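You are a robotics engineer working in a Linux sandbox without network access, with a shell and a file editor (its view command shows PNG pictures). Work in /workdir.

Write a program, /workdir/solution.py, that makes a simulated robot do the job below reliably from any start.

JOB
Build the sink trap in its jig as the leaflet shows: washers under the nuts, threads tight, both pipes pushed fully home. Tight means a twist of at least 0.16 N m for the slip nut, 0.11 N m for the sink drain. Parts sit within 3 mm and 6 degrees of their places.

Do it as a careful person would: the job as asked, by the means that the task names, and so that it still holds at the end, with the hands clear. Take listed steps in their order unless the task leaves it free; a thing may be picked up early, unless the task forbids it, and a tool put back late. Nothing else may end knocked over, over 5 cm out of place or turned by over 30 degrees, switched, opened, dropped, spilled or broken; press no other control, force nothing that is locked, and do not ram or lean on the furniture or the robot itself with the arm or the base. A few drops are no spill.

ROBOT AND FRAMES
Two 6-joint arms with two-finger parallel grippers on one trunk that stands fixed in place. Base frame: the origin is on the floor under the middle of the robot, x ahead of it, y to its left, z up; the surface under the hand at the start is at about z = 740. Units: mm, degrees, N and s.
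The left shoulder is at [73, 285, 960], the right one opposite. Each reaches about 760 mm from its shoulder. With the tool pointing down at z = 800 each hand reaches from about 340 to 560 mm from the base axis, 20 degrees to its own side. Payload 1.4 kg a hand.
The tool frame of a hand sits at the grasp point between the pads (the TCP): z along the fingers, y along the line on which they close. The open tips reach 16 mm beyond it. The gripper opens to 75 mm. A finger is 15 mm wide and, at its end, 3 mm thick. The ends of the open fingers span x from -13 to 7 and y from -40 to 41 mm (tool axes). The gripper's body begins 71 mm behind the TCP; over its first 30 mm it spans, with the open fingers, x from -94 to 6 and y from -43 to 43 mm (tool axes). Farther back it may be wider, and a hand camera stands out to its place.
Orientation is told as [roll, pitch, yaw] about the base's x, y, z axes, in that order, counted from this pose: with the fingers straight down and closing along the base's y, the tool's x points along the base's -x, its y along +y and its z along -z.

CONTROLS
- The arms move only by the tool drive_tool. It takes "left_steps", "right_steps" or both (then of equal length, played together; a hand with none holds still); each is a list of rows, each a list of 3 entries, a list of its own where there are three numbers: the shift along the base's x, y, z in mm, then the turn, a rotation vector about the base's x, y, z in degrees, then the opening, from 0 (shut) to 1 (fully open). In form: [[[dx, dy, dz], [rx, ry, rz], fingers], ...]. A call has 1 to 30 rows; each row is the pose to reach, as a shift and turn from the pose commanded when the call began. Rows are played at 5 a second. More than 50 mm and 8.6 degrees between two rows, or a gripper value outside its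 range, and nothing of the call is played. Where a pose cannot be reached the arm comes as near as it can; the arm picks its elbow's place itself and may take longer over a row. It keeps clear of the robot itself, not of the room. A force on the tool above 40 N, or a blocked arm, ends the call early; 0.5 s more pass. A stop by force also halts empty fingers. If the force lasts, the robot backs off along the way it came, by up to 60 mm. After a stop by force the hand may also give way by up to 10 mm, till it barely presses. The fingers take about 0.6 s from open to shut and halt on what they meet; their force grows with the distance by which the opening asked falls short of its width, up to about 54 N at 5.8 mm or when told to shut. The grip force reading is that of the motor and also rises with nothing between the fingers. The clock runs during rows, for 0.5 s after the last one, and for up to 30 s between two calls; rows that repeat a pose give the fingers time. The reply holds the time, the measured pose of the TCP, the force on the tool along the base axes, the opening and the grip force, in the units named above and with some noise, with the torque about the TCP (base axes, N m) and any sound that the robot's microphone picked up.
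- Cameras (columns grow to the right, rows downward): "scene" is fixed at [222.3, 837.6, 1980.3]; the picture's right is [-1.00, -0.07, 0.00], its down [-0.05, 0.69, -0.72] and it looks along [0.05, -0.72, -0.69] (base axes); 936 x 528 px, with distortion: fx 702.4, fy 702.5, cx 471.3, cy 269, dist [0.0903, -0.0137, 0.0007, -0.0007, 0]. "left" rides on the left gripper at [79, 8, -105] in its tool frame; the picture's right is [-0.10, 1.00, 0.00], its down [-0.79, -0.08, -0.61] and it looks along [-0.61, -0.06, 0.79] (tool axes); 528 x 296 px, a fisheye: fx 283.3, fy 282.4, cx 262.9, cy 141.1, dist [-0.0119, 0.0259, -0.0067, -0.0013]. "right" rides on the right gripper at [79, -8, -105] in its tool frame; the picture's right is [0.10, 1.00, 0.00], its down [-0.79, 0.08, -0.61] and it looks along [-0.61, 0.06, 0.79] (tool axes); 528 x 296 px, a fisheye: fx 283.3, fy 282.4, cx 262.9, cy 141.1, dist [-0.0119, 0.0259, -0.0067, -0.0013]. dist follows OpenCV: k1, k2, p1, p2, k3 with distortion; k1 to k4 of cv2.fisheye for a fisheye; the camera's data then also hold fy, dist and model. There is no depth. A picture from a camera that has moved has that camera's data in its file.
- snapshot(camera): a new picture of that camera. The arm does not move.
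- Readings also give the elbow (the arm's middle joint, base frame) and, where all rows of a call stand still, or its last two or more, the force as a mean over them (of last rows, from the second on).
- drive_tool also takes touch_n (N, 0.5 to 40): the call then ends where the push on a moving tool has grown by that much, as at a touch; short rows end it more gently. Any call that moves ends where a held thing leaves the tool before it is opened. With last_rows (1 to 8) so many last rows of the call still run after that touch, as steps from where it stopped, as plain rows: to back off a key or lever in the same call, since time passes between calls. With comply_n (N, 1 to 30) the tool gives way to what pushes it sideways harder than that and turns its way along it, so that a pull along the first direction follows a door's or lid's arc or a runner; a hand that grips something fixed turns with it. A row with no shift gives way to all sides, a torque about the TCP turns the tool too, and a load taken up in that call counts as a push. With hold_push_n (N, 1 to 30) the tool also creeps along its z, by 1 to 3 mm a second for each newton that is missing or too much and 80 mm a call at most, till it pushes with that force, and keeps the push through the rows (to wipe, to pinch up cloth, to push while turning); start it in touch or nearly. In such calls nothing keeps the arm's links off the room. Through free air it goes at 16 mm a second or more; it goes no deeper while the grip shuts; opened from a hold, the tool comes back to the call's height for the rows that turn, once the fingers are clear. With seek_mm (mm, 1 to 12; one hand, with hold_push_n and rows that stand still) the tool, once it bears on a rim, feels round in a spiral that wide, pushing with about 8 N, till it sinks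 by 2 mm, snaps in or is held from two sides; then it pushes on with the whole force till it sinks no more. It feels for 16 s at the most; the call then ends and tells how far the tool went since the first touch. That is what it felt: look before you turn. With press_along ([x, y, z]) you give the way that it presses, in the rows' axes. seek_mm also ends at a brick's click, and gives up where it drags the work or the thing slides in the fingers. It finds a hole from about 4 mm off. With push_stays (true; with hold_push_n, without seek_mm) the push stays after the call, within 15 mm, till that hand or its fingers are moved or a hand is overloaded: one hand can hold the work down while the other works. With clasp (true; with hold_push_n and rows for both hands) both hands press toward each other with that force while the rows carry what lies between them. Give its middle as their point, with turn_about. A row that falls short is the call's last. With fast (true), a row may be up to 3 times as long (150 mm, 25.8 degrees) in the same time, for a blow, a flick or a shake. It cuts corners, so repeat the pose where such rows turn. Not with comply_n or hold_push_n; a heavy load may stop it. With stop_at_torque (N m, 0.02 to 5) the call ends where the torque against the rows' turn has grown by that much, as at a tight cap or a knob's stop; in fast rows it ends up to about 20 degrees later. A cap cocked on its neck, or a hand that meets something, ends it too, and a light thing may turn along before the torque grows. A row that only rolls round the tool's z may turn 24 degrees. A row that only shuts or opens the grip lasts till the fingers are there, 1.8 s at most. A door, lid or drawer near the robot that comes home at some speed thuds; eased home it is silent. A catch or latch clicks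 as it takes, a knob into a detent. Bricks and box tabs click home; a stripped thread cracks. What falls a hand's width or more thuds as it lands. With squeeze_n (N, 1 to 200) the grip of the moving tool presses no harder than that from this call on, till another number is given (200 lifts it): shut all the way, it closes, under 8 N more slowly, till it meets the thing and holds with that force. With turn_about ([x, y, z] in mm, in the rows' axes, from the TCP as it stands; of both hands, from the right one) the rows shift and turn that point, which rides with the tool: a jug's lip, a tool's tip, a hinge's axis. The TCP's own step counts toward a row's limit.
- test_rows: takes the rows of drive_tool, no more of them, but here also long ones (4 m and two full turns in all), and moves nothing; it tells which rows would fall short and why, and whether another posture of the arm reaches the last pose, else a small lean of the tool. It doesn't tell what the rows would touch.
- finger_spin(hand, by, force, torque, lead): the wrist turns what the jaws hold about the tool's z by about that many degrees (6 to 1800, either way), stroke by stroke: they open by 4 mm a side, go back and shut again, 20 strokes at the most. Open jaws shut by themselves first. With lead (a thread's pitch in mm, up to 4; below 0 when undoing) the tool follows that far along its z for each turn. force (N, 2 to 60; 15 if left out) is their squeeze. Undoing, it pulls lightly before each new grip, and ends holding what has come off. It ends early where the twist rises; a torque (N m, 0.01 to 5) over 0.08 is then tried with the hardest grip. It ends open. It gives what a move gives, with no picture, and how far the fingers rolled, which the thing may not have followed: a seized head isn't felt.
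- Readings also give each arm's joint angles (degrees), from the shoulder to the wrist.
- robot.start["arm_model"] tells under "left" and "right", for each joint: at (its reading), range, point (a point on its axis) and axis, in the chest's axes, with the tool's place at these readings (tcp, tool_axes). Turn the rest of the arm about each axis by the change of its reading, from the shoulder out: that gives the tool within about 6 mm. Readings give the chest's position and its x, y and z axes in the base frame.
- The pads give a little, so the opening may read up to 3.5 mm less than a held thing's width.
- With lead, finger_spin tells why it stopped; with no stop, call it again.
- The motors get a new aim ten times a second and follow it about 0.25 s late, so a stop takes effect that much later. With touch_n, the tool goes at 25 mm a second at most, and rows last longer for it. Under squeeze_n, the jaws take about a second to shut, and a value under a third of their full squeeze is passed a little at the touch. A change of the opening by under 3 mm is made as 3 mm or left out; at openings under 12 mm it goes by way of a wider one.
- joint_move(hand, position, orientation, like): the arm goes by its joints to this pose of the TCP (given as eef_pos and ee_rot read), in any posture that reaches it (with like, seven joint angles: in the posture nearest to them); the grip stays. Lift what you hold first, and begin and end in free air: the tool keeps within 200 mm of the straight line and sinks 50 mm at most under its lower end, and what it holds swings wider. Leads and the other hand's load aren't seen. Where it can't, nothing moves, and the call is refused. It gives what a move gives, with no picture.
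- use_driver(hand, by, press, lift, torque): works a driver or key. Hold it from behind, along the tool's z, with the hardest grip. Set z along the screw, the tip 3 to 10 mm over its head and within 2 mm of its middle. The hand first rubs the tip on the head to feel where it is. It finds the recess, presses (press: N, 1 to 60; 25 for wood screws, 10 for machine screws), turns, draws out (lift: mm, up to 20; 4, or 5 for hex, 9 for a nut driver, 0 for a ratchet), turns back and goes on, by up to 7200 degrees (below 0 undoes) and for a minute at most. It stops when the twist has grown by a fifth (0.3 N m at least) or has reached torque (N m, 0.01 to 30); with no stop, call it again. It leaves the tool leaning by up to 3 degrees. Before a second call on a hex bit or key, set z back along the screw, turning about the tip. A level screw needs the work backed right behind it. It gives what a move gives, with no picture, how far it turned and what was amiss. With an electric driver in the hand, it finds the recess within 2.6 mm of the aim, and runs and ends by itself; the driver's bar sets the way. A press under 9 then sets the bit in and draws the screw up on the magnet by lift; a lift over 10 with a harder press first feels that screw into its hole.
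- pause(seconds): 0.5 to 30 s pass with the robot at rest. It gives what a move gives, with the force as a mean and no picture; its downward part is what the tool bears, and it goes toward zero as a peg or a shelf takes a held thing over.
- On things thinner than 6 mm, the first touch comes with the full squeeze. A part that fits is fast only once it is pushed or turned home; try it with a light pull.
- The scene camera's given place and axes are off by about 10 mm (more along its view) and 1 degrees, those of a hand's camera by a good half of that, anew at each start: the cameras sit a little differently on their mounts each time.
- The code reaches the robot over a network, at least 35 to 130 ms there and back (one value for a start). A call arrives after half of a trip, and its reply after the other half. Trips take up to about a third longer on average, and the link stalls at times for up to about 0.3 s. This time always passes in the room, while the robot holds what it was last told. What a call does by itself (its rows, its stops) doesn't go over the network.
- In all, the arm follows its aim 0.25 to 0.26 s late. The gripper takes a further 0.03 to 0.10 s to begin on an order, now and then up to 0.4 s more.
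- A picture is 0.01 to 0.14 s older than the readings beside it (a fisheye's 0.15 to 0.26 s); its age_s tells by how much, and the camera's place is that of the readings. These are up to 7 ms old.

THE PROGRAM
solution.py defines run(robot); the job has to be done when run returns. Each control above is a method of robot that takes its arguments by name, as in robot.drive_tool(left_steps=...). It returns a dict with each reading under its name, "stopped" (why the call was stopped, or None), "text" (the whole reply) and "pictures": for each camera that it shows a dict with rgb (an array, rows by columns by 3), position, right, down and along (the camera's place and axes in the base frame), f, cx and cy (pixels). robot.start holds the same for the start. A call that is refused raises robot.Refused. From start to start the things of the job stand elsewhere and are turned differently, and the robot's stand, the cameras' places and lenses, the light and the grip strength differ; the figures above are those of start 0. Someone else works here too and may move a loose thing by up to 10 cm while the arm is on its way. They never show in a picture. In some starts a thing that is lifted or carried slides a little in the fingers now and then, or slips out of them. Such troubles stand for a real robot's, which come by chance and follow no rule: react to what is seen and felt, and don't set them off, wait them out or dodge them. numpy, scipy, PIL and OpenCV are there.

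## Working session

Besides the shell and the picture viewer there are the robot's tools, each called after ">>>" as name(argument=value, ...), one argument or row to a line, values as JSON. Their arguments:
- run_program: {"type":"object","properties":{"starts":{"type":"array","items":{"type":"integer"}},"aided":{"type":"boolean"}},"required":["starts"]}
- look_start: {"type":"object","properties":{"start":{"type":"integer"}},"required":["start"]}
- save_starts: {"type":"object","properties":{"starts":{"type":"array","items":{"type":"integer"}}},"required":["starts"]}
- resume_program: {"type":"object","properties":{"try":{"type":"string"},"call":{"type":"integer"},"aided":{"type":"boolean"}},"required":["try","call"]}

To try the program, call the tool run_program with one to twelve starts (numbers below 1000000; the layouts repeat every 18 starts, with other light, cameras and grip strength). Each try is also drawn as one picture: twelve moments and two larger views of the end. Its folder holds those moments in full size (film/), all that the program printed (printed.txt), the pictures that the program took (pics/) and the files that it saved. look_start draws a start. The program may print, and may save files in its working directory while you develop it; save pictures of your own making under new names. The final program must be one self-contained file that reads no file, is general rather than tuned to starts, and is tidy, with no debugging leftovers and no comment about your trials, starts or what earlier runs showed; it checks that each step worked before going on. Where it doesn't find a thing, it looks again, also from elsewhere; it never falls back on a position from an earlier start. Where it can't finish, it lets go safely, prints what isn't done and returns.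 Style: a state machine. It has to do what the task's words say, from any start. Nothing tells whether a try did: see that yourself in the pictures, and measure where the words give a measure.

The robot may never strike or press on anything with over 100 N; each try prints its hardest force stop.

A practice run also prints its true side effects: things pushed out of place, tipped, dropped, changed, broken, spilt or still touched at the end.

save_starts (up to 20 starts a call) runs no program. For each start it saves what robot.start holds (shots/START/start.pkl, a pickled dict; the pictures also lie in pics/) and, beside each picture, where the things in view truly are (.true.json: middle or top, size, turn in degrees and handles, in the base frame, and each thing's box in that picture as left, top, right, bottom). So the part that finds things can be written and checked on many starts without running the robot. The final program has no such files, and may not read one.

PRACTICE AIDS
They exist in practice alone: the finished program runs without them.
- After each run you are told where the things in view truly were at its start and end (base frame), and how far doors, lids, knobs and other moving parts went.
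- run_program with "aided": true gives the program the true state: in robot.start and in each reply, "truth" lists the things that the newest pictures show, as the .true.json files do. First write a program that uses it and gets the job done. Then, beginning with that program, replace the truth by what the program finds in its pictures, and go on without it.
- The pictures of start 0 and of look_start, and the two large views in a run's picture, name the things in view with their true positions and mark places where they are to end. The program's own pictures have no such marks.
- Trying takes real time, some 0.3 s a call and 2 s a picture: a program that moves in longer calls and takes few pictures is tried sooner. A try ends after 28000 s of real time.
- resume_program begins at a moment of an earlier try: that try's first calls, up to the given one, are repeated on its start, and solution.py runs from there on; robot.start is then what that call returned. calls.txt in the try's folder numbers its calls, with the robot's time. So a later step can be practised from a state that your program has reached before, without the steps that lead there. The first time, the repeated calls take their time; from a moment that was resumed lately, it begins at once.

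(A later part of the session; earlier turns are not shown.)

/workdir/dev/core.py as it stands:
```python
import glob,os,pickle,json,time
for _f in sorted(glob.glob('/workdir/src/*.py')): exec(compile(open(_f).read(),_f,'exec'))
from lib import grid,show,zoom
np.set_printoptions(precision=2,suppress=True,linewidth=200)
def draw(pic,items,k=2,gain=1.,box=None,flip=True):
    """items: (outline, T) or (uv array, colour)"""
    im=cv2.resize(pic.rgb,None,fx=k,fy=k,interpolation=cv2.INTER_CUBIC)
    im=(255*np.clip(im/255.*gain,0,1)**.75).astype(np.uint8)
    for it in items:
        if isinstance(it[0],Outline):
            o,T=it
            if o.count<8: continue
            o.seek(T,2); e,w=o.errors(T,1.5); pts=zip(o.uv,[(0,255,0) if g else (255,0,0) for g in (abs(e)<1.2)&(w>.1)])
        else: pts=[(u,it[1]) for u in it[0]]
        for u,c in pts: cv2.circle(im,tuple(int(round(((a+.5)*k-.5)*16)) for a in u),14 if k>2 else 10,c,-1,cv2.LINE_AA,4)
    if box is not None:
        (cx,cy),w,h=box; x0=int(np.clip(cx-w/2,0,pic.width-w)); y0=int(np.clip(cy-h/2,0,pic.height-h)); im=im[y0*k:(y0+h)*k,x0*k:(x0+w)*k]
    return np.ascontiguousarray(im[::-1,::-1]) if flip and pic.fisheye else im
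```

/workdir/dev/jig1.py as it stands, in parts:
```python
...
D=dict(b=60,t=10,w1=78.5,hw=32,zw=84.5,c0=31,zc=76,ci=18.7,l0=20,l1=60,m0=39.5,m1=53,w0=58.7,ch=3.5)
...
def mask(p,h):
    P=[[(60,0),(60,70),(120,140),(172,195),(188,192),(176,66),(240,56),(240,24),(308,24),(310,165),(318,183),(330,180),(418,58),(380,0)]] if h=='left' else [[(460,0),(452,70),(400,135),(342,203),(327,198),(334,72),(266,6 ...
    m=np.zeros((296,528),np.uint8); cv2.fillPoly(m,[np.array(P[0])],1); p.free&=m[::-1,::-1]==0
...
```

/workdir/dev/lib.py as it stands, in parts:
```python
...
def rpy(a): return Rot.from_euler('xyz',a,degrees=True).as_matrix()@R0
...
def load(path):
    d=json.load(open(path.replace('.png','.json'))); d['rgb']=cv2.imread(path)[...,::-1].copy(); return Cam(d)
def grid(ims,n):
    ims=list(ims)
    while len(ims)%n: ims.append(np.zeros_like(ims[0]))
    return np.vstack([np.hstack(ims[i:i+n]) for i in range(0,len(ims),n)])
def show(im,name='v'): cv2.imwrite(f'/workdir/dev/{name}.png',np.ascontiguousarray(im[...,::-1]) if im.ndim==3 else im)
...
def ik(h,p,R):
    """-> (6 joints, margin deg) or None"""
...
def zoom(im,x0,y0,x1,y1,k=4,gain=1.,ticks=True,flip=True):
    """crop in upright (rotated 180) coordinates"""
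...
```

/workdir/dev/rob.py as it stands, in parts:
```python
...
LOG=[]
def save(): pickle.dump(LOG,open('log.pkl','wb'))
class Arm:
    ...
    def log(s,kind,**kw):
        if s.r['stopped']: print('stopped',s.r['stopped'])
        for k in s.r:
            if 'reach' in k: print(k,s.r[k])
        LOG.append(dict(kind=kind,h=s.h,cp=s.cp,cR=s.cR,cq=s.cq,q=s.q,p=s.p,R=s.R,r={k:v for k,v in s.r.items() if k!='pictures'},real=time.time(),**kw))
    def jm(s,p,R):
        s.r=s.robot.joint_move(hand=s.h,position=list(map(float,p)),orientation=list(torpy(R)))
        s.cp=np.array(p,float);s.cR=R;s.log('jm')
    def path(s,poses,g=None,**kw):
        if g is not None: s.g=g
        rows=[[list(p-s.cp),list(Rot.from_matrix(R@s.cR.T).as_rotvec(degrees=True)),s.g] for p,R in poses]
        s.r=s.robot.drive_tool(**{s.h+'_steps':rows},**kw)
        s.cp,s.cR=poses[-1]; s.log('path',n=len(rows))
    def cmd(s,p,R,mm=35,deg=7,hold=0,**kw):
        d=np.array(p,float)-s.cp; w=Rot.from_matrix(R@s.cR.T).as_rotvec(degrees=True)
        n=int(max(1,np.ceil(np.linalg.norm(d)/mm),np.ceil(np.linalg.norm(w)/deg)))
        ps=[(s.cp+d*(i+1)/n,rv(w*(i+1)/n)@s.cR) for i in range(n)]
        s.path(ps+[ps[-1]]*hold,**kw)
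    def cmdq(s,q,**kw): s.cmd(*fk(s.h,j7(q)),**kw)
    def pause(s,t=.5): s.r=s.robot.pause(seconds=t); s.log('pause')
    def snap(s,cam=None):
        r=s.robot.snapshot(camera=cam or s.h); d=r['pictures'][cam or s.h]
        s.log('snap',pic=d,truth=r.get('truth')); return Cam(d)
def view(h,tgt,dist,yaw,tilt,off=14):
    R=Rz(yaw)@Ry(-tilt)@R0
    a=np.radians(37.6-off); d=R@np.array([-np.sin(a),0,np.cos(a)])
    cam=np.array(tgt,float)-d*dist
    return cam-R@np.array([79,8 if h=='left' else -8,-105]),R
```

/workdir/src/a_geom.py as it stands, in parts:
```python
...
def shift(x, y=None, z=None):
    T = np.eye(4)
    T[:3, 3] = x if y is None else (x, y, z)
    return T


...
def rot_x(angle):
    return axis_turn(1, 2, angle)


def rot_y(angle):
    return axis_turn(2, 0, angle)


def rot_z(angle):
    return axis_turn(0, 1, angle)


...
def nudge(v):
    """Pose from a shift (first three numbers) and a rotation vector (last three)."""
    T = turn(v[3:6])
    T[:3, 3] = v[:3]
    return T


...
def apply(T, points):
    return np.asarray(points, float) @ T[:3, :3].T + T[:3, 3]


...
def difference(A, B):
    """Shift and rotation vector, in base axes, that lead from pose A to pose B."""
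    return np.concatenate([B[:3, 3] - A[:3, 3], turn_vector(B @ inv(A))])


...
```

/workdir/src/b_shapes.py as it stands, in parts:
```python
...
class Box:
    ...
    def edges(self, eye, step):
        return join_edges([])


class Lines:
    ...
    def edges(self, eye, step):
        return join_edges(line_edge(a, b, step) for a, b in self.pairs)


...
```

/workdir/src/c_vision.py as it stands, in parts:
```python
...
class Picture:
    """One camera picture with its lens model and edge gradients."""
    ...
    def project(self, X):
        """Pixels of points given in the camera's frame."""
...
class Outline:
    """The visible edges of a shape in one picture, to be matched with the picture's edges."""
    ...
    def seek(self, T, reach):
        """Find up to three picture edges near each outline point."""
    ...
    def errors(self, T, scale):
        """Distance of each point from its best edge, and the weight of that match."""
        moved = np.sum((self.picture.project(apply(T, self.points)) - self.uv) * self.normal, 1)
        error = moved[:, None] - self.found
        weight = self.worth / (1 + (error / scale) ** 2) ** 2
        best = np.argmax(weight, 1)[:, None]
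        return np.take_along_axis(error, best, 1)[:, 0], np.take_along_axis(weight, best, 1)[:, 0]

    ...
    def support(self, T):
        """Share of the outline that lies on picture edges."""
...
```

View /workdir/dev/v.png

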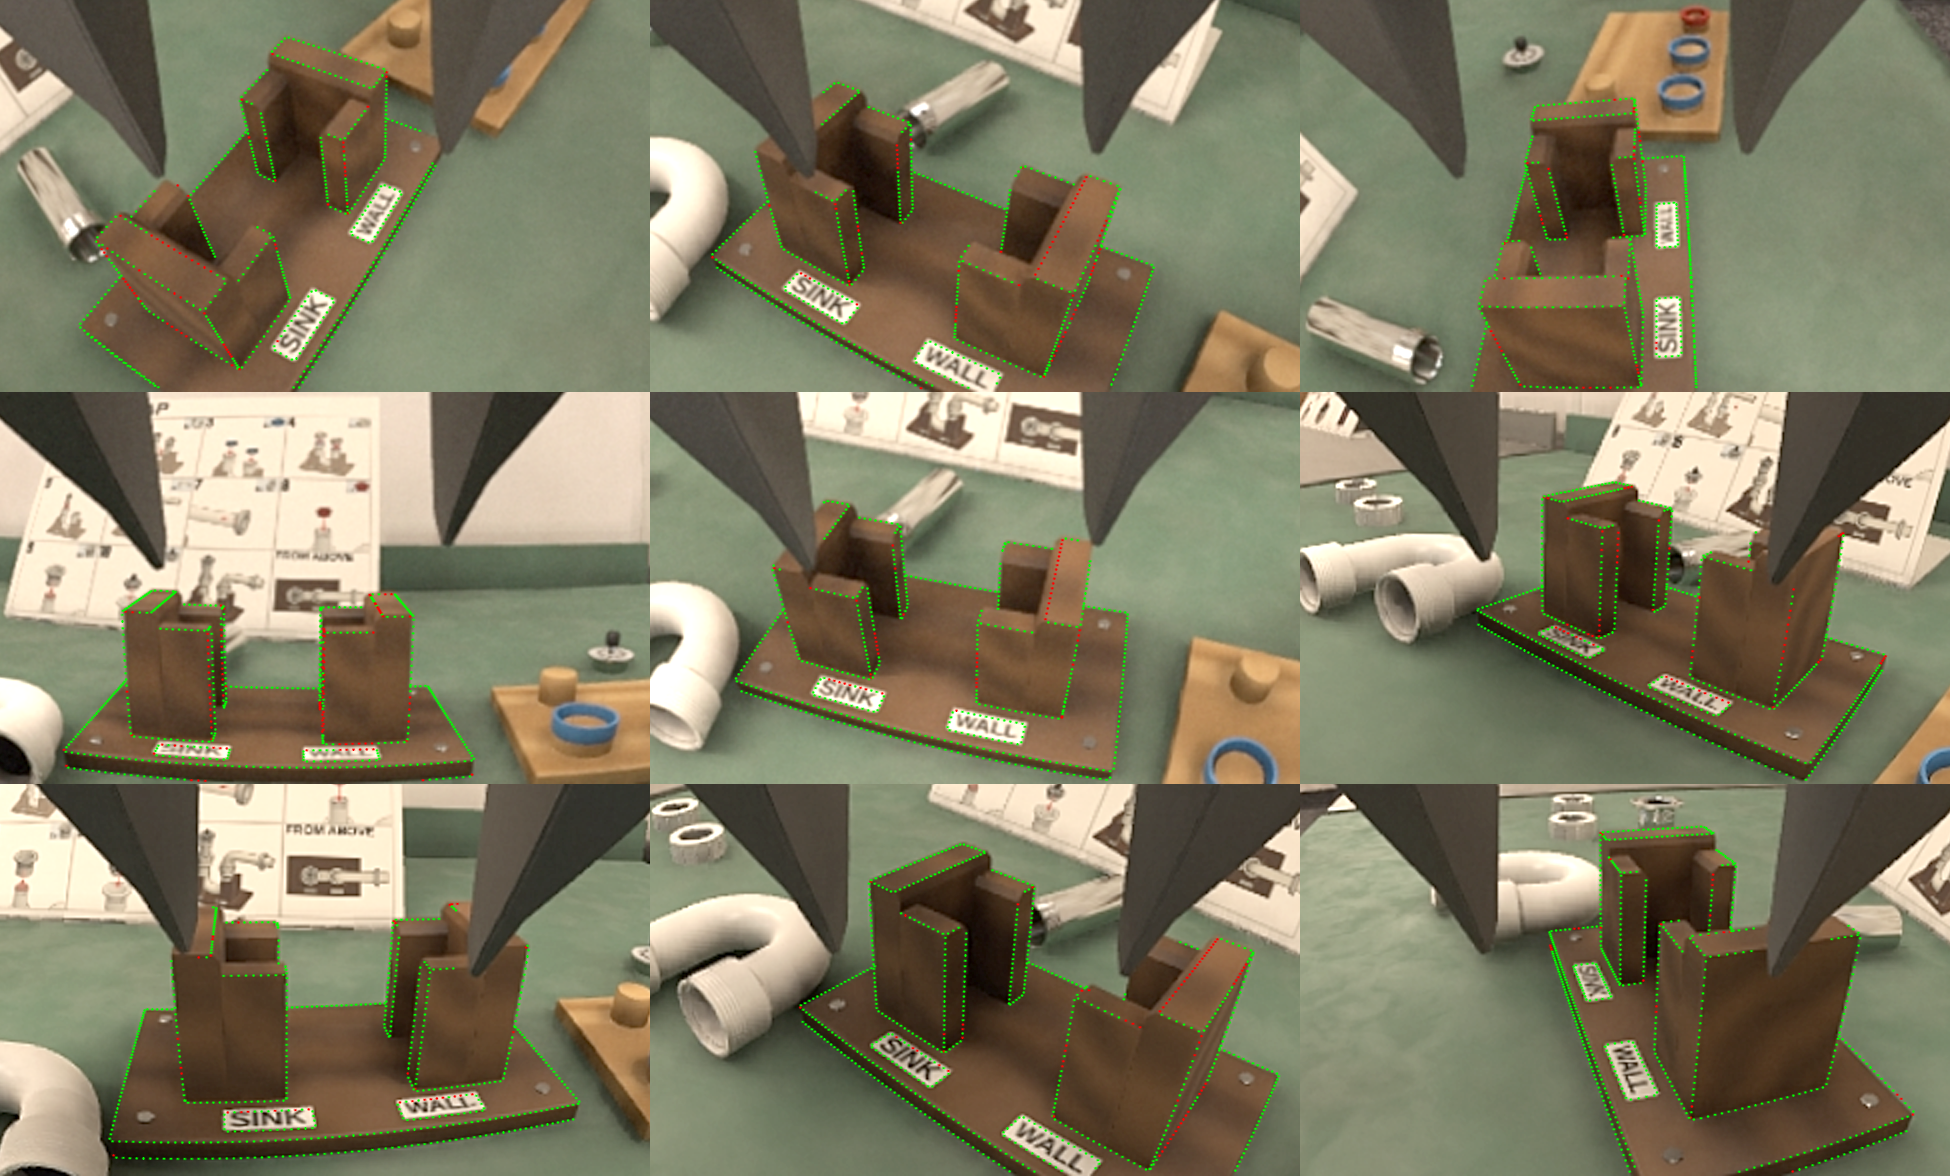

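```bash
cd /workdir/dev; cat >> core.py <<'E'
from scipy.spatial import cKDTree
def refine_dims(make,D,views,free,its=4,prior=(20,20,20,5,5,5),reach=2.5,sd=2.,others=None,spacing=2.):
    """views: list of [pic,T]; T updated in place"""
    for it in range(its):
        sh=make(**D); sh2=[make(**{**D,k:D[k]+.1}) for k in free]
        H=np.eye(len(free))/sd**2; g=np.zeros(len(free)); sup=[]; es=[]
        for v in views:
            p,U=v[:2]; ot=v[2] if len(v)>2 else ()
            o=Outline(p,sh,U,ot,spacing=spacing)
            if o.count<10: continue
            x,_=fit(lambda x:[U@nudge(x)],[o],prior,(reach,2)); U=v[1]=U@nudge(x)
            o=Outline(p,sh,U,ot,spacing=spacing); sup.append(o.support(U)); o.seek(U,reach); e,w=o.errors(U,reach*.4); es.append(e[w>.3])
            eye=inv(U)[:3,3]; uv=p.project(apply(U,o.points))
            dn=lambda Q:np.sum((p.project(apply(U,Q))-uv)*o.normal,1)
            Jp=np.stack([dn(apply(nudge(1e-3*a),o.points))*1e3 for a in np.eye(6)],1); Jd=[]
            for s2 in sh2:
                Q,A=s2.edges(eye,.25); d,i=cKDTree(np.hstack([Q,A*3])).query(np.hstack([o.points,o.along*3]))
                dd=Q[i]-o.points; dd-=o.along*np.sum(dd*o.along,1)[:,None]
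                Jd.append(np.where(d<.6,dn(o.points+dd),0)/.1)
            Jd=np.stack(Jd,1); A=Jp.T@(Jp*w[:,None])+np.diag(1/np.square(prior)); B=Jp.T@(Jd*w[:,None]); K=np.linalg.solve(A,B)
            H+=Jd.T@(Jd*w[:,None])-B.T@K; g+=Jd.T@(e*w)-K.T@(Jp.T@(e*w))
        dx=-np.linalg.solve(H,g)
        for k,d in zip(free,dx): D[k]=round(float(D[k]+np.clip(d*1.3,-1,1)),2)
        print('support %.3f rms %.3f'%(np.mean(sup),np.concatenate(es).std()),{k:D[k] for k in free})
    print('sd',dict(zip(free,np.sqrt(np.diag(np.linalg.inv(H))).round(2).tolist())))
    return D
E
cat > jig2.py <<'E'
from jig1 import *
Ts=pickle.load(open('jigT.pkl','rb')); V=[]
for l,T in zip(S,Ts):
    p=Picture(l['pic']); mask(p,l['h']); V.append([p,T])
refine_dims(jig,D,V,list(D),5)
pickle.dump([v[1] for v in V],open('jigT2.pkl','wb'))
E
python3 jig2.py | tail -3
cat > arm1.py <<'E'
from jig1 import *
Ts=pickle.load(open('jigT2.pkl','rb'))
def chain(h,q):
    s=1 if h=='right' else -1
    F=[shift(60,-300*s,960)@rot_z(s*q[0])]
    F.append(F[-1]@shift(20,0,0)@rot_y(q[1])); F.append(F[-1]@shift(0,0,264)@rot_y(q[2])); F.append(F[-1]@shift(-60,0,245)@rot_y(q[3]))
    F.append(F[-1]@shift(0,0,74)@rot_x(s*(q[4]-90))); F.append(F[-1]@rot_z(s*q[5])); F.append(F[-1]@shift(44,0,166.3))
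    ax=[s*F[0][:3,2],F[1][:3,1],F[2][:3,1],F[3][:3,1],s*F[4][:3,0],s*F[5][:3,2]]
    return F,ax
def grav(h,q):
    F,ax=chain(h,q); ms=[(1,1.3,(0,0,132)),(2,1.0,(-50,0,130)),(3,.45,(0,0,55)),(5,1.0,(10,0,60))]
    return np.array([sum(m*9.81e-3*np.cross(apply(F[k],c)-F[j][:3,3],-UP)@ax[j] for k,m,c in ms if k>=j) for j in range(6)])
def told(l):
    T=np.eye(4);T[:3,:3]=l['R'];T[:3,3]=l['p'];return T
if __name__=='__main__':
  for mode in ('off','off+flex','off+flex+back','off+flex+back+play'):
    def res(x,pr=False):
        W=shift(505+x[0],70+x[1],740+x[3])@rot_z(-90+x[2]); r=[]
        for l,T in zip(S,Ts):
            h=l['h']; v=x[4:34] if h=='left' else x[34:]; q=l['q']; tau=grav(h,q)
            dq=v[:6]+(v[6:12]*tau if 'flex' in mode else 0)+(v[12:18]*np.tanh(tau/.05) if 'back' in mode else 0)+(v[24:30]*np.sign(l['cq']-q) if 'play' in mode else 0)
            C=chain(h,q+dq)[0][-1]@inv(chain(h,q)[0][-1])@Picture(l['pic']).told@nudge(v[18:24])
            r.append(difference(C,W@inv(T)))
        r=np.array(r)
        if pr: return r
        return np.concatenate([(r/[1,1,1,.2,.2,.2]).ravel(),x[4:]/np.tile([3]*18+[6,6,6,1,1,1]+[1]*6,2),[x[3]/2]])
    s=least_squares(res,np.zeros(64)); r=res(s.x,True); print(mode,'rms',r[:24].std(0),r[24:].std(0),s.x[:4]); print(s.x[4:].reshape(-1,6))
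E
python3 arm1.py
```

```text
support 0.924 rms 0.290 {'b': 59.96, 't': 10.2, 'w1': 78.21, 'hw': 31.94, 'zw': 85.83, 'c0': 31.16, 'zc': 76.55, 'ci': 17.91, 'l0': 19.77, 'l1': 60.87, 'm0': 38.11, 'm1': 52.99, 'w0': 58.09, 'ch': 2.89}
support 0.924 rms 0.290 {'b': 59.96, 't': 10.2, 'w1': 78.21, 'hw': 31.94, 'zw': 85.83, 'c0': 31.16, 'zc': 76.55, 'ci': 17.91, 'l0': 19.77, 'l1': 60.88, 'm0': 38.11, 'm1': 52.99, 'w0': 58.09, 'ch': 2.89}
sd {'b': 0.03, 't': 0.05, 'w1': 0.03, 'hw': 0.02, 'zw': 0.06, 'c0': 0.02, 'zc': 0.06, 'ci': 0.03, 'l0': 0.06, 'l1': 0.07, 'm0': 0.04, 'm1': 0.04, 'w0': 1.41, 'ch': 1.41}
off rms [0.45 0.81 0.54 0.09 0.08 0.17] [0.83 0.82 0.83 0.1  0.09 0.15] [17.39 -9.12 -1.91 -2.61]
[[ 1.67 -0.06  0.38 -4.67  0.49  2.41]
 [-0.   -0.    0.    0.    0.   -0.  ]
 [ 0.   -0.   -0.   -0.    0.   -0.  ]
 [-8.28  0.44 -9.73 -0.11  0.3   0.48]
 [-0.   -0.   -0.    0.   -0.    0.  ]
 [-2.43  0.19  0.69 -0.38 -1.26  0.94]
 [ 0.   -0.   -0.    0.    0.    0.  ]
 [-0.   -0.   -0.   -0.    0.   -0.  ]
 [ 0.47  3.26 -7.    0.45 -0.32 -0.16]
 [ 0.    0.    0.    0.    0.    0.  ]]
off+flex rms [0.41 0.76 0.46 0.1  0.09 0.16] [0.78 0.82 0.77 0.1  0.08 0.15] [16.19 -9.37 -1.96 -0.44]
[[ 1.76 -1.03  1.34 -4.26  0.5   2.45]
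 [ 0.    0.07 -0.23  0.66  0.64 -0.26]
 [-0.    0.    0.    0.    0.    0.  ]
 [-8.45 -0.29 -9.46 -0.21  0.31  0.48]
 [ 0.    0.   -0.    0.    0.    0.  ]
 [-2.36 -0.8   1.53 -0.17 -1.23  1.04]
 [-0.    0.06 -0.19  0.68  0.73  0.56]
 [ 0.    0.    0.   -0.   -0.    0.  ]
 [ 0.66  2.48 -6.64  0.31 -0.35 -0.19]
 [ 0.    0.    0.    0.    0.    0.  ]]
off+flex+back rms [0.42 0.76 0.46 0.09 0.09 0.16] [0.77 0.81 0.76 0.08 0.08 0.14] [15.99 -9.57 -2.   -0.32]
[[ 1.79 -0.54  0.61 -4.21  0.5   2.44]
 [-0.    0.08 -0.21  0.72  0.29 -0.03]
 [ 0.   -0.54  0.61 -0.02  0.11 -0.62]
 [-8.44 -0.31 -9.38 -0.27  0.31  0.48]
 [-0.    0.   -0.   -0.    0.    0.  ]
 [-2.36 -0.44  0.79 -0.08 -1.28  1.06]
 [ 0.    0.07 -0.2   0.78 -0.25  0.06]
 [-0.   -0.44  0.79 -0.08  0.21  1.13]
 [ 0.71  2.33 -6.61  0.27 -0.39 -0.21]
 [ 0.    0.    0.    0.    0.    0.  ]]
off+flex+back+play rms [0.36 0.61 0.49 0.08 0.08 0.12] [0.34 0.36 0.6  0.06 0.06 0.1 ] [16.4  -8.92 -1.88 -0.77]
[[ 1.7  -0.57  0.68 -4.15  0.51  2.47]
 [-0.    0.09 -0.26  0.73  0.25  0.01]
 [ 0.   -0.57  0.68 -0.01  0.1   0.14]
 [-8.46 -1.02 -9.18 -0.26  0.33  0.49]
 [-0.09 -0.03 -0.01 -0.01 -0.02  0.02]
 [-2.38 -0.37  0.47 -0.13 -1.26  0.97]
 [-0.    0.09 -0.11  0.65 -0.24  0.02]
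 [-0.   -0.37  0.47 -0.13  0.18  0.43]
 [ 0.66  3.31 -7.52  0.23 -0.32 -0.16]
 [-0.15 -0.12 -0.05 -0.03 -0.1  -0.07]]
```

```bash
cd /workdir/dev; cat > arm2.py <<'E'
from arm1 import *
for h in('left','right'):
  for key in('_contact_force','_mean force'):
    P=[l for l in L if l['kind']=='pause' and l['h']==h and h+key in l['r']]
    if not P: continue
    tau=[];e=[];G=[]
    for l in P:
        F,ax=chain(h,l['q']); f=np.array(l['r'][h+key]); m=np.array(l['r'][h+'_torque'])
        tau.append([ (np.cross((F[-1][:3,3]-F[j][:3,3])/1000,f)+m)@ax[j] for j in range(6)]); e.append(np.radians(l['q']-l['cq'])); G.append(grav(h,l['q']))
    tau=np.array(tau);e=np.array(e);G=np.array(G)
    for j in range(6):
        A=np.stack([e[:,j],np.ones(len(e))],1); c=np.linalg.lstsq(A,tau[:,j],rcond=None)[0]; print(h,key,j,c,'res',(A@c-tau[:,j]).std().round(3),'grav',G[:,j].mean().round(2))
print([l for l in L if l['kind']=='pause'][5]['r']['text'])
print({k:v for k,v in S[3]['r'].items() if k not in('truth','text')}.keys())
E
python3 arm2.py
```

```text
left _contact_force 0 [35.57  0.02] res 0.27 grav 0.0
left _contact_force 1 [-2.31  0.29] res 0.414 grav 8.73
left _contact_force 2 [57.7   0.04] res 0.565 grav 5.09
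left _contact_force 3 [-4.65  0.3 ] res 0.671 grav 0.28
left _contact_force 4 [ 1.21 -0.01] res 0.102 grav 0.03
left _contact_force 5 [ 4.35 -0.01] res 0.119 grav -0.0
left _mean force 0 [26.25  0.01] res 0.199 grav 0.0
left _mean force 1 [-5.48  0.3 ] res 0.382 grav 8.73
left _mean force 2 [62.72  0.02] res 0.588 grav 5.09
left _mean force 3 [-2.09  0.32] res 0.711 grav 0.28
left _mean force 4 [2.29 0.  ] res 0.067 grav 0.03
left _mean force 5 [ 4.44 -0.01] res 0.129 grav -0.0
right _contact_force 0 [24.38 -0.01] res 0.338 grav 0.0
right _contact_force 1 [-17.16   0.3 ] res 0.376 grav 10.16
right _contact_force 2 [66.13 -0.06] res 0.617 grav 5.36
right _contact_force 3 [-45.01   0.28] res 0.709 grav 0.55
right _contact_force 4 [ 1.01 -0.  ] res 0.108 grav -0.01
right _contact_force 5 [ 6.19 -0.01] res 0.097 grav -0.0
right _mean force 0 [25.79 -0.06] res 0.262 grav 0.0
right _mean force 1 [-16.18   0.32] res 0.313 grav 10.16
right _mean force 2 [67.66 -0.05] res 0.595 grav 5.36
right _mean force 3 [-46.24   0.31] res 0.715 grav 0.55
right _mean force 4 [1.01 0.01] res 0.087 grav -0.01
right _mean force 5 [ 6.71 -0.02] res 0.097 grav -0.0
time: 20.0
left_eef_pos: [477.5, 235.8, 880.7]
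left_ee_rot: [-1.4, -35.7, -88.8]
left_contact_force: [-3.3, -1.5, -1.1]
left_mean force: [-3.27, -0.28, -0.16]
left_torque: [0.06, -0.04, -0.02]
left_gripper_width: 75.0
left_grip_force: 0.1
left_joint angles: [0.4, 36.1, 0.0, 81.0, 63.5, 54.2, -89.0]
left_elbow: [235.2, 298.9, 1173.2]
right_eef_pos: [295.6, -405.3, 989.4]
right_ee_rot: [0.1, 0.9, -0.6]
right_contact_force: [-0.1, -0.1, -0.2]
right_mean force: [0.17, 0.3, 0.14]
right_torque: [0.01, 0.01, 0.0]
right_gripper_width: 75.0
right_grip_force: 0.0
right_joint angles: [-20.6, 6.7, 0.0, 95.6, 78.7, 90.2, -20.0]
right_elbow: [107.0, -318.0, 1222.2]
chest position: [0.1, 0.0, 960.0]
chest axes: [[1.0, 0.0, 0.0], [0.0, 1.0, 0.0], [0.0, 0.0, 1.0]]
head pan, tilt: [1.3, 56.8]
dict_keys(['stopped', 'time', 'left_eef_pos', 'left_ee_rot', 'left_contact_force', 'left_mean force', 'left_torque', 'left_gripper_width', 'left_grip_force', 'left_joint angles', 'left_elbow', 'right_eef_pos', 'right_ee_rot', 'right_contact_force', 'right_mean force', 'right_torque', 'right_gripper_width', 'right_grip_force', 'right_joint angles', 'right_elbow', 'chest position', 'chest axes', 'head pan, tilt'])
```

```bash
cd /workdir/dev; cat > arm2.py <<'E'
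from arm1 import *
def jac(h,q):
    F,ax=chain(h,q); return np.array([np.r_[np.cross(ax[j],(F[-1][:3,3]-F[j][:3,3])/1000),ax[j]] for j in range(6)]).T
for h in('left','right'):
    P=[l for l in L if l['kind']=='pause' and l['h']==h]
    y=np.array([l['r'][h+'_mean force'] for l in P]).ravel(); tq=np.array([l['r'][h+'_torque'] for l in P]).ravel()
    for name,f in [('Jv',lambda J:np.linalg.pinv(J[:3].T)),('full',lambda J:np.linalg.inv(J.T)[:3])]+[('damp%g'%d,lambda J,d=d:(np.linalg.inv(J@J.T+d*np.eye(6))@J)[:3]) for d in(1e-3,3e-3,1e-2,3e-2)]:
        A=np.vstack([f(jac(h,l['q']))*np.radians(l['q']-l['cq']) for l in P]); c=np.linalg.lstsq(A,y,rcond=None)[0]; print(h,name,c,(A@c-y).std().round(2),y.std().round(2))
    A=np.vstack([np.linalg.inv(jac(h,l['q']).T)[3:]*np.radians(l['q']-l['cq']) for l in P]); c=np.linalg.lstsq(A,tq,rcond=None)[0]; print('tq',c,(A@c-tq).std(),tq.std())
E
python3 arm2.py
```

```text
left Jv [ 12.83  23.68  98.    11.11  -8.42 -10.64] 1.21 1.93
left full [24.01 26.01 19.71 -2.38  1.47  2.57] 0.77 1.93
left damp0.001 [24.04 28.14 21.82 -1.81  2.09  2.55] 0.74 1.93
left damp0.003 [24.25 31.65 25.86 -1.04  3.06  2.66] 0.73 1.93
left damp0.01 [24.94 39.66 39.02  0.31  5.42  3.68] 0.78 1.93
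left damp0.03 [25.38 50.95 73.23  2.51 10.09  7.55] 0.93 1.93
tq [ 0.53 -0.13 -0.2   1.6   2.99  1.76] 0.027727288142985983 0.04321948118289955
right Jv [ 33.79  17.76 131.51  17.02 -24.83 -75.33] 1.18 2.41
right full [20.96 30.84  2.57  1.93  4.46  2.3 ] 1.17 2.41
right damp0.001 [20.23 32.27  9.34  4.3   3.27  3.87] 0.9 2.41
right damp0.003 [20.25 34.67 17.52  6.78  2.82  5.  ] 0.81 2.41
right damp0.01 [20.78 38.8  40.59  9.9   2.92  7.84] 0.9 2.41
right damp0.03 [22.46 45.52 96.76 13.61  4.66 14.63] 1.07 2.41
tq [-3.08  0.14 -0.27  1.28  2.54  1.84] 0.025406860276683093 0.03974580618473556
```

```bash
cd /workdir; cat > solution.py <<'E'
import sys; sys.path.insert(0,'/workdir/dev')
from rob import *
def run(robot):
    rng=np.random.default_rng(1); A={}
    P={'left':dict(nut=(515,454,750),drain=(606,433,760),flange=(410,603,748),bend=(420,243,760),tail=(640,131,756)),
       'right':dict(washer=(438,-167,767),gasket=(428,-236,767),strainer=(606,-209,757),arm=(430,-390,756))}
    for h in('left','right'):
        a=A[h]=Arm(robot,h); s=1 if h=='right' else -1
        home=(np.array([350,-s*330,950.]),rpy([0,-20,0]))
        a.jm(*home)
        def shot(tag):
            a.pause(); a.snap(); LOG[-1]['tag']=tag
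        n=0
        while n<6:
            p,R=view(h,[510,68,780],rng.uniform(230,330),s*25+rng.uniform(-70,70),rng.uniform(0,50),rng.uniform(8,18))
            q,m=ik(h,p,R)
            if m<10 or p[2]<875 or p[0]<250: continue
            n+=1; a.cmd(p,R); shot('jig')
        for name,c in P[h].items():
            base=np.degrees(np.arctan2(c[1]+300*s,c[0]-60)); done=0
            for yaw,tilt in((0,0),(60,0),(0,35),(-50,25),(50,30),(0,20),(20,45),(-20,45)):
                for dist in range(150,260,10):
                    p,R=view(h,c,dist,base+yaw,tilt,12)
                    ok=ik(h,p,R)[1]>5 and p[2]>c[2]+(62 if name!='tail' else 110)
                    if ok: break
                if ok and done<4:
                    if not done: a.cmd(a.cp+[0,0,max(0,900-a.cp[2])],a.cR); a.cmd(np.array([p[0],p[1],900]),R)
                    a.cmd(p,R); shot(name); done+=1
        a.cmd(a.cp+[0,0,60],a.cR); a.cmd(np.array([330,-s*200,830.]),rpy([0,0,0]))
        for g in(1,.75,.5,.25,0):
            a.cmd(a.cp,a.cR,g=g,hold=2); shot('fingers')
        # stiffness
        for p,t in(([300,-s*130,790],0),([360,-s*20,785],40)):
            p=np.array(p,float); R=rpy([0,-t,s*30]); a.cmd(p+[0,0,30],R)
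            for z in(775,760,750,740,730,720,705,690,720,750,800):
                a.cmd(np.array([p[0],p[1],z]),R,mm=10); a.pause(); LOG[-1]['tag']='press'
                if abs(a.r[h+'_contact_force'][2])>28: a.cmd(np.array([p[0],p[1],800]),R,mm=10); break
        a.cmd(*home,g=1)
        q=a.cq
        for d in [1.5]+[.1]*6+[.2]*4+[-1.5]+[-.2]*10:
            q=q+d; a.cmdq(q); LOG[-1]['tag']='small'
    l,r=A['left'],A['right']
    r.cmd(*view('right',[360,90,1020],340,80,50,14))
    for yaw,g in((0,1),(-45,1),(-90,1),(-135,1),(45,0)):
        l.cmd(np.array([340,90,930.]),rpy([0,0,yaw]),g=g); l.pause(); l.log('other',tag='lefthand'); r.pause(); r.snap(); LOG[-1]['tag']='hand'
    save()
E
```

```text
(no output)
```

>>> run_program(
  starts=[4],
  aided=true,
)

```text
start 4: the program ran to its end; ended at 355 s after 322 calls; force stops 2, the hardest at 48 N; side effects: none; picture: runs/007_start4/film.png
truly, at the start (base frame, mm): trap bend middle [439.0, 243.0, 760.0], turned -82.0 degrees; slip washer middle [448.0, -98.0, 767.0], turned -98.0 degrees; slip washer middle [438.0, -167.0, 767.0], turned -98.0 degrees; wall flange middle [410.0, 603.0, 748.0], turned 153.0 degrees; tailpiece gasket middle [428.0, -236.0, 767.0], turned -98.0 degrees; drain strainer middle [606.0, -209.0, 757.0], turned 178.0 degrees; slip nut middle [515.0, 454.0, 750.0], turned -87.0 degrees; slip nut middle [533.0, 554.0, 750.0], turned 168.0 degrees; chrome tailpiece middle [640.0, 131.0, 756.0], turned 165.0 degrees; wall arm middle [462.0, -400.0, 756.0], turned 20.0 degrees; sink drain middle [606.0, 433.0, 759.0], turned -42.0 degrees; peg board middle [472.0, -177.0, 757.0], turned -98.0 degrees
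truly, at the end (base frame, mm): trap bend middle [439.0, 243.0, 760.0], turned -82.0 degrees; slip washer middle [448.0, -98.0, 767.0], turned -98.0 degrees; slip washer middle [438.0, -167.0, 767.0], turned -98.0 degrees; wall flange middle [410.0, 603.0, 748.0], turned 153.0 degrees; tailpiece gasket middle [428.0, -236.0, 767.0], turned -98.0 degrees; drain strainer middle [606.0, -209.0, 757.0], turned 178.0 degrees; slip nut middle [515.0, 454.0, 750.0], turned -87.0 degrees; slip nut middle [533.0, 554.0, 750.0], turned 168.0 degrees; chrome tailpiece middle [640.0, 131.0, 756.0], turned 165.0 degrees; wall arm middle [462.0, -400.0, 756.0], turned 20.0 degrees; sink drain middle [606.0, 433.0, 759.0], turned -42.0 degrees; peg board middle [472.0, -177.0, 757.0], turned -98.0 degrees
left hand out of reach, approached as far as the arm can row 13 (row 13: joint 4 at its end (1 is at the shoulder); short by 26.0 mm and 2.0 degrees)
stopped stopped in row 2 (left hand): the force on the tool passed its limit at 48 N (the readings are from after the stop); the commanded pose is now the measured one
stopped stopped in row 1 (right hand): the force on the tool passed its limit at 44 N (the readings are from after the stop); the commanded pose is now the measured one
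```

```bash
cd /workdir/dev; python3 -c "
from core import *
L=pickle.load(open('../runs/007_start4/log.pkl','rb'))
for l in L:
    h=l['h']
    if l.get('tag')=='press': print(h,l['cp'],(l['p']-l['cp']).round(1),l['q']-l['cq'],l['r'][h+'_mean force'],l['r'][h+'_torque'])
q0=None
for l in L:
    if l.get('tag')=='small' and l['h']=='right': print(l['q']-l['cq'],l['p'])
"
```

```text
left [300. 130. 775.] [ -6.3 -26.7   5.8] [ 4.28 -1.34 -0.11 -1.35  0.3   4.48] [-0.13, 0.07, 1.32] [0.05, 0.02, 0.03]
left [300. 130. 760.] [ -5.3 -27.6   5.8] [ 4.28 -1.18 -0.35 -1.37  0.3   4.48] [0.07, -0.04, 1.33] [-0.01, 0.03, 0.02]
left [300. 130. 750.] [ -6.7 -26.7   5.5] [ 4.38 -1.21 -0.26 -1.03  0.3   4.48] [0.04, 0.21, 3.93] [0.0, -0.02, 0.01]
left [300. 130. 740.] [ -6.7 -26.7  15.4] [ 4.38 -2.9  -0.48  0.88  0.3   4.48] [-1.28, 1.64, 11.02] [-0.02, -0.03, 0.05]
left [300. 130. 730.] [ -6.7 -26.7  25.2] [ 4.38 -4.43 -0.72  2.85  0.3   4.48] [-3.23, 2.93, 20.25] [-0.04, -0.04, 0.03]
left [300. 130. 720.] [ -6.6 -26.8  35.2] [ 4.38 -5.81 -1.47  5.38  0.3   4.48] [-3.41, 3.2, 28.77] [-0.05, -0.09, 0.06]
left [360.  20. 775.] [ -5.7 -26.9   6.3] [ 3.89  0.84 -2.08 -0.64  2.71  2.26] [0.3, -0.06, 1.5] [0.03, 0.07, -0.02]
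left [360.  20. 760.] [ -6.2 -26.4   6.8] [ 3.89  0.55 -1.88 -0.65  2.71  2.26] [0.19, 0.03, 1.73] [0.01, 0.05, -0.04]
left [360.  20. 750.] [ -6.1 -26.6   6.5] [ 3.89  0.49 -1.96 -0.51  2.71  2.26] [0.55, -0.04, 1.67] [0.08, 0.04, -0.06]
left [360.  20. 740.] [ -6.2 -26.2   5.3] [ 3.89  0.68 -1.94 -0.62  2.71  2.26] [0.45, 0.0, 2.03] [0.05, 0.04, -0.02]
left [360.  20. 730.] [ -5.8 -26.8  13.5] [ 3.99 -0.97 -1.73  0.71  3.01  2.26] [-4.2, 4.03, 10.03] [0.05, 0.06, -0.01]
left [360.  20. 720.] [ -5.  -26.3  22.7] [ 4.39 -2.75 -1.12  1.28  4.21  2.16] [-11.5, 9.71, 21.32] [-0.03, 0.04, 0.05]
left [360.  20. 705.] [ -4.3 -27.4  38.2] [ 5.19 -5.77 -0.33  2.82  6.21  1.56] [-2.42, 1.27, 1.86] [-0.03, -0.06, 0.04]
left [360.  20. 690.] [ -4.4 -27.4  52.8] [ 5.29 -9.04  0.27  5.39  6.21  1.56] [-7.89, 6.44, 12.79] [-0.03, 0.02, 0.03]
left [360.  20. 720.] [ -7.9 -23.1  28.4] [ 4.99 -4.35 -0.92  3.58  5.51  1.56] [-0.63, -0.19, -1.93] [-0.01, -0.03, -0.01]
left [360.  20. 750.] [ -8.4 -22.1  27.4] [ 4.89 -3.91 -1.36  3.79  5.51  1.56] [-0.36, 0.25, -2.26] [0.01, -0.07, 0.01]
left [360.  20. 800.] [ -8.  -22.7  27.8] [ 4.89 -2.98 -2.61  4.1   5.51  1.46] [0.05, 0.41, -1.92] [-0.02, -0.04, 0.0]
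right [ 300. -130.  775.] [4.3 0.6 6. ] [-0.22 -1.04 -0.21  0.35  0.3   0.38] [0.11, 0.04, 1.8] [-0.05, -0.02, -0.06]
right [ 300. -130.  760.] [5.2 1.4 5.8] [-0.22 -0.98 -0.45  0.33  0.3   0.38] [0.04, 0.01, 1.68] [-0.02, 0.03, -0.06]
right [ 300. -130.  750.] [4.6 0.6 6.1] [-0.22 -0.91 -0.56  0.77  0.3   0.28] [0.54, 0.01, 3.57] [-0.04, 0.0, -0.06]
right [ 300. -130.  740.] [ 4.5  1.  15.4] [-0.22 -2.5  -0.78  2.58  0.3   0.28] [-0.28, -0.61, 10.59] [-0.07, 0.07, -0.04]
right [ 300. -130.  730.] [ 4.6  0.9 24.9] [-0.22 -3.93 -1.12  4.65  0.3   0.28] [-1.81, -1.4, 18.71] [-0.04, 0.04, -0.04]
right [ 300. -130.  720.] [ 4.4  1.  34.3] [-0.22 -5.31 -1.77  6.98  0.3   0.28] [-2.42, -2.04, 25.67] [0.08, -0.14, -0.07]
right [ 300. -130.  705.] [ 3.3 -0.1 45.9] [-0.22 -6.86 -2.37 10.33  0.3   0.28] [-2.11, -2.12, 33.76] [0.14, -0.23, -0.1]
right [360. -20. 775.] [2.5 0.8 7.3] [-0.41 -1.16 -0.18  0.66 -0.69 -0.44] [0.09, -0.58, 1.9] [-0.04, 0.04, 0.05]
right [360. -20. 760.] [3.1 1.8 7.3] [-0.41 -1.15 -0.18  0.55 -0.69 -0.44] [0.8, -0.06, 1.77] [-0.02, 0.07, 0.03]
right [360. -20. 750.] [2.5 1.4 8.9] [-0.31 -1.51 -0.16  1.09 -0.59 -0.44] [-1.93, -1.97, 6.95] [-0.07, 0.08, 0.03]
right [360. -20. 740.] [ 2.7  1.1 18. ] [-0.21 -3.42 -0.14  2.98 -0.29 -0.44] [-7.01, -5.82, 16.85] [-0.11, 0.17, 0.02]
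right [360. -20. 730.] [ 3.   0.6 27.2] [-0.01 -5.47  0.17  4.51  0.51 -0.34] [-12.62, -10.04, 27.37] [-0.1, 0.25, 0.03]
right [360. -20. 720.] [ 5.   1.4 39. ] [ 0.19 -7.65  0.38  5.98  1.31 -0.64] [-2.44, -1.97, 5.06] [-0.01, -0.01, 0.02]
right [360. -20. 705.] [ 4.8  1.4 53.1] [  0.29 -10.77   0.87   8.62   1.31  -0.54] [-6.67, -5.92, 15.56] [-0.08, 0.16, 0.04]
right [360. -20. 690.] [ 5.   1.4 66.6] [  0.49 -13.94   1.57  10.99   2.11  -0.74] [-15.82, -12.48, 32.33] [-0.11, 0.25, 0.08]
[ 0.04 -2.02 -7.51  6.33  0.03 -0.64] [ 344.9 -325.4  977.6]
[ 0.04 -1.92 -7.51  6.93 -0.07 -0.34] [ 341.4 -324.7  976. ]
[-0.06 -2.02 -7.51  6.83 -0.17 -0.44] [ 340.9 -324.5  975.5]
[ 0.04 -2.12 -7.61  6.73 -0.07 -0.54] [ 340.9 -324.   975.3]
[ 0.04 -1.82 -7.71  7.03 -0.17 -0.54] [ 339.2 -323.5  973. ]
[-0.06 -1.92 -7.81  7.03 -0.27 -0.54] [ 338.8 -323.3  972.9]
[ 0.14 -1.82 -7.91  7.13  0.03 -0.34] [ 338.  -322.6  972.4]
[ 0.04 -1.82 -8.01  7.13  0.03 -0.44] [ 336.9 -322.4  970.8]
[ 0.24 -2.02 -8.01  7.13  0.03 -0.54] [ 335.  -321.2  969.7]
[ 0.14 -2.22 -7.81  7.03  0.13 -0.34] [ 333.1 -320.9  967.8]
[-0.06 -2.42 -7.71  7.03 -0.07 -0.54] [ 330.6 -320.7  966.1]
[ 0.44 -0.92 -6.31  8.23  1.13  0.56] [ 332.1 -325.2  967. ]
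[ 0.54 -0.72 -6.41  8.13  0.93  0.36] [ 335.1 -325.1  968.7]
[ 0.74 -0.52 -6.41  8.13  1.03  0.46] [ 337.  -325.1  969.9]
[ 0.54 -0.32 -6.51  8.13  0.93  0.26] [ 338.5 -326.6  971.3]
[ 0.74 -0.12 -6.61  8.23  1.03  0.46] [ 340.2 -326.3  972.5]
[ 0.84 -0.02 -6.51  7.93  1.23  0.56] [ 343.1 -326.7  973.8]
[ 0.54  0.18 -6.41  7.83  0.93  0.36] [ 344.5 -328.4  974.3]
[ 0.64  0.38 -6.71  7.93  1.13  0.36] [ 347.2 -329.   976.9]
[ 0.84  0.48 -6.61  7.93  1.33  0.46] [ 348.  -329.6  977.9]
[ 0.54  0.38 -6.91  7.93  0.93  0.36] [ 351.  -331.   982.1]
[ 0.64  0.28 -6.71  7.83  1.03  0.46] [ 352.  -331.3  984. ]
```

```bash
cd /workdir/dev; python3 -c "
from core import *
L=pickle.load(open('../runs/007_start4/log.pkl','rb'))
S=[l for l in L if l['kind']=='snap']
print([(i,l['tag']) for i,l in enumerate(S)])
o=[]
for t in('nut','drain','flange','tail','washer','gasket','strainer'):
    v=[l for l in S if l['tag']==t]; v=(v*4)[:3]
    o+=[zoom(l['pic']['rgb'],185,150,335,280,2,1.4,False) for l in v]
show(grid(o,6))
"
```

```text
[(0, 'jig'), (1, 'jig'), (2, 'jig'), (3, 'jig'), (4, 'jig'), (5, 'jig'), (6, 'nut'), (7, 'nut'), (8, 'nut'), (9, 'nut'), (10, 'drain'), (11, 'drain'), (12, 'drain'), (13, 'drain'), (14, 'flange'), (15, 'flange'), (16, 'flange'), (17, 'flange'), (18, 'bend'), (19, 'bend'), (20, 'bend'), (21, 'bend'), (22, 'fingers'), (23, 'fingers'), (24, 'fingers'), (25, 'fingers'), (26, 'fingers'), (27, 'jig'), (28, 'jig'), (29, 'jig'), (30, 'jig'), (31, 'jig'), (32, 'jig'), (33, 'washer'), (34, 'washer'), (35, 'washer'), (36, 'washer'), (37, 'gasket'), (38, 'gasket'), (39, 'gasket'), (40, 'gasket'), (41, 'strainer'), (42, 'strainer'), (43, 'strainer'), (44, 'strainer'), (45, 'arm'), (46, 'arm'), (47, 'arm'), (48, 'arm'), (49, 'fingers'), (50, 'fingers'), (51, 'fingers'),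 (52, 'fingers'), (53, 'fingers'), (54, 'hand'), (55, 'hand'), (56, 'hand'), (57, 'hand'), (58, 'hand')]
```

View /workdir/dev/v.png

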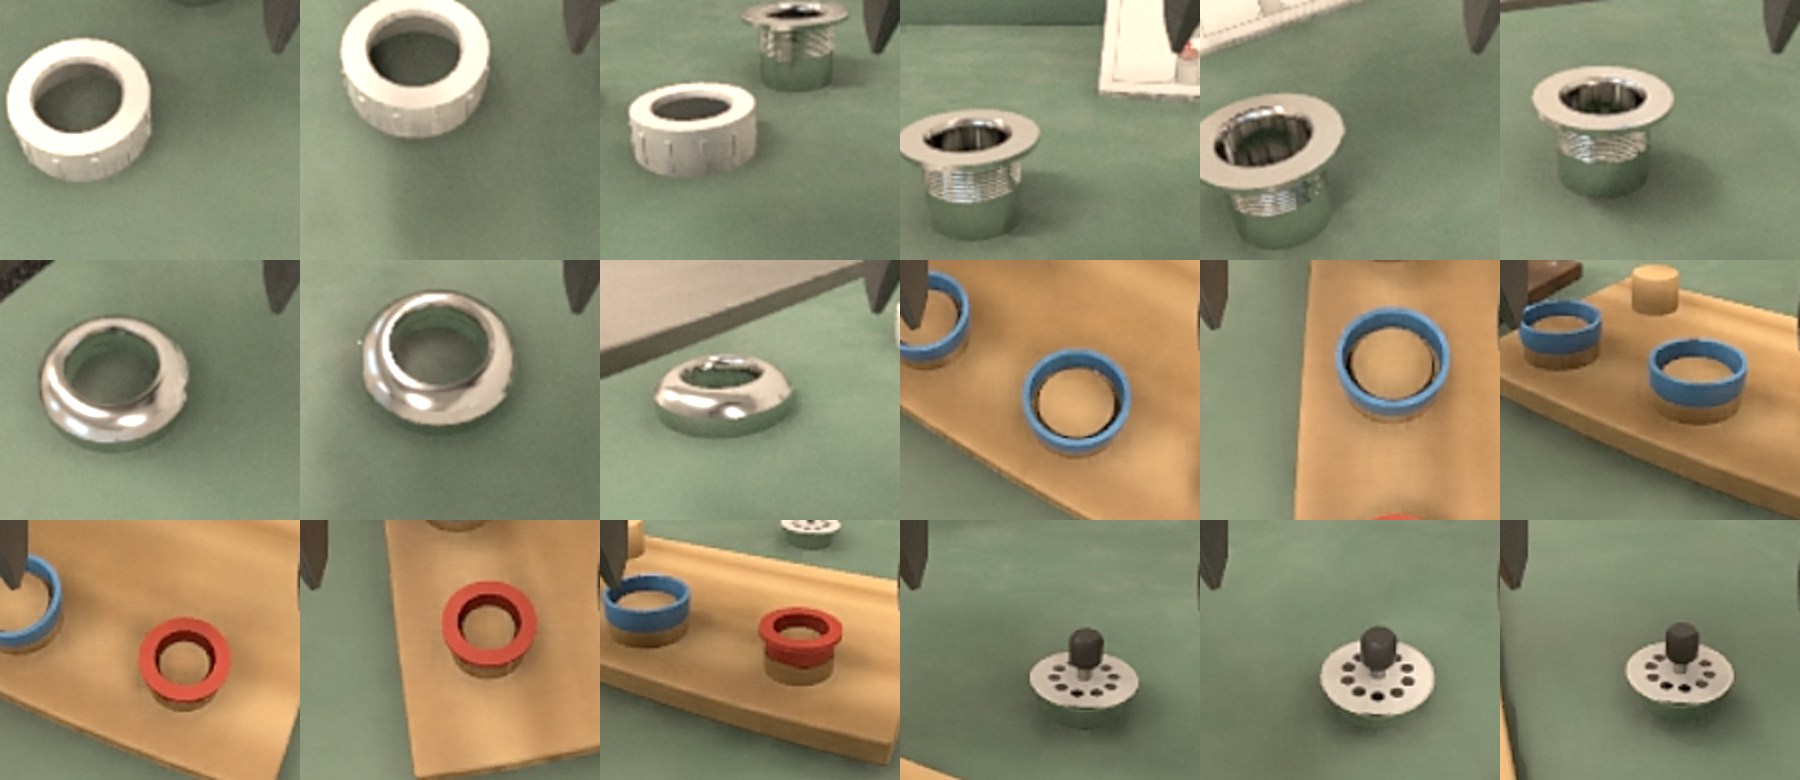

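```bash
cd /workdir/dev; python3 -c "
from core import *
L=pickle.load(open('../runs/007_start4/log.pkl','rb'))
S=[l for l in L if l['kind']=='snap']
o=[zoom(S[i]['pic']['rgb'],130,0,430,296,1.5,1.4,False) for i in (54,56,57,58,18,20,45,47)]
show(grid(o,4))
"
```

```text
(no output)
```

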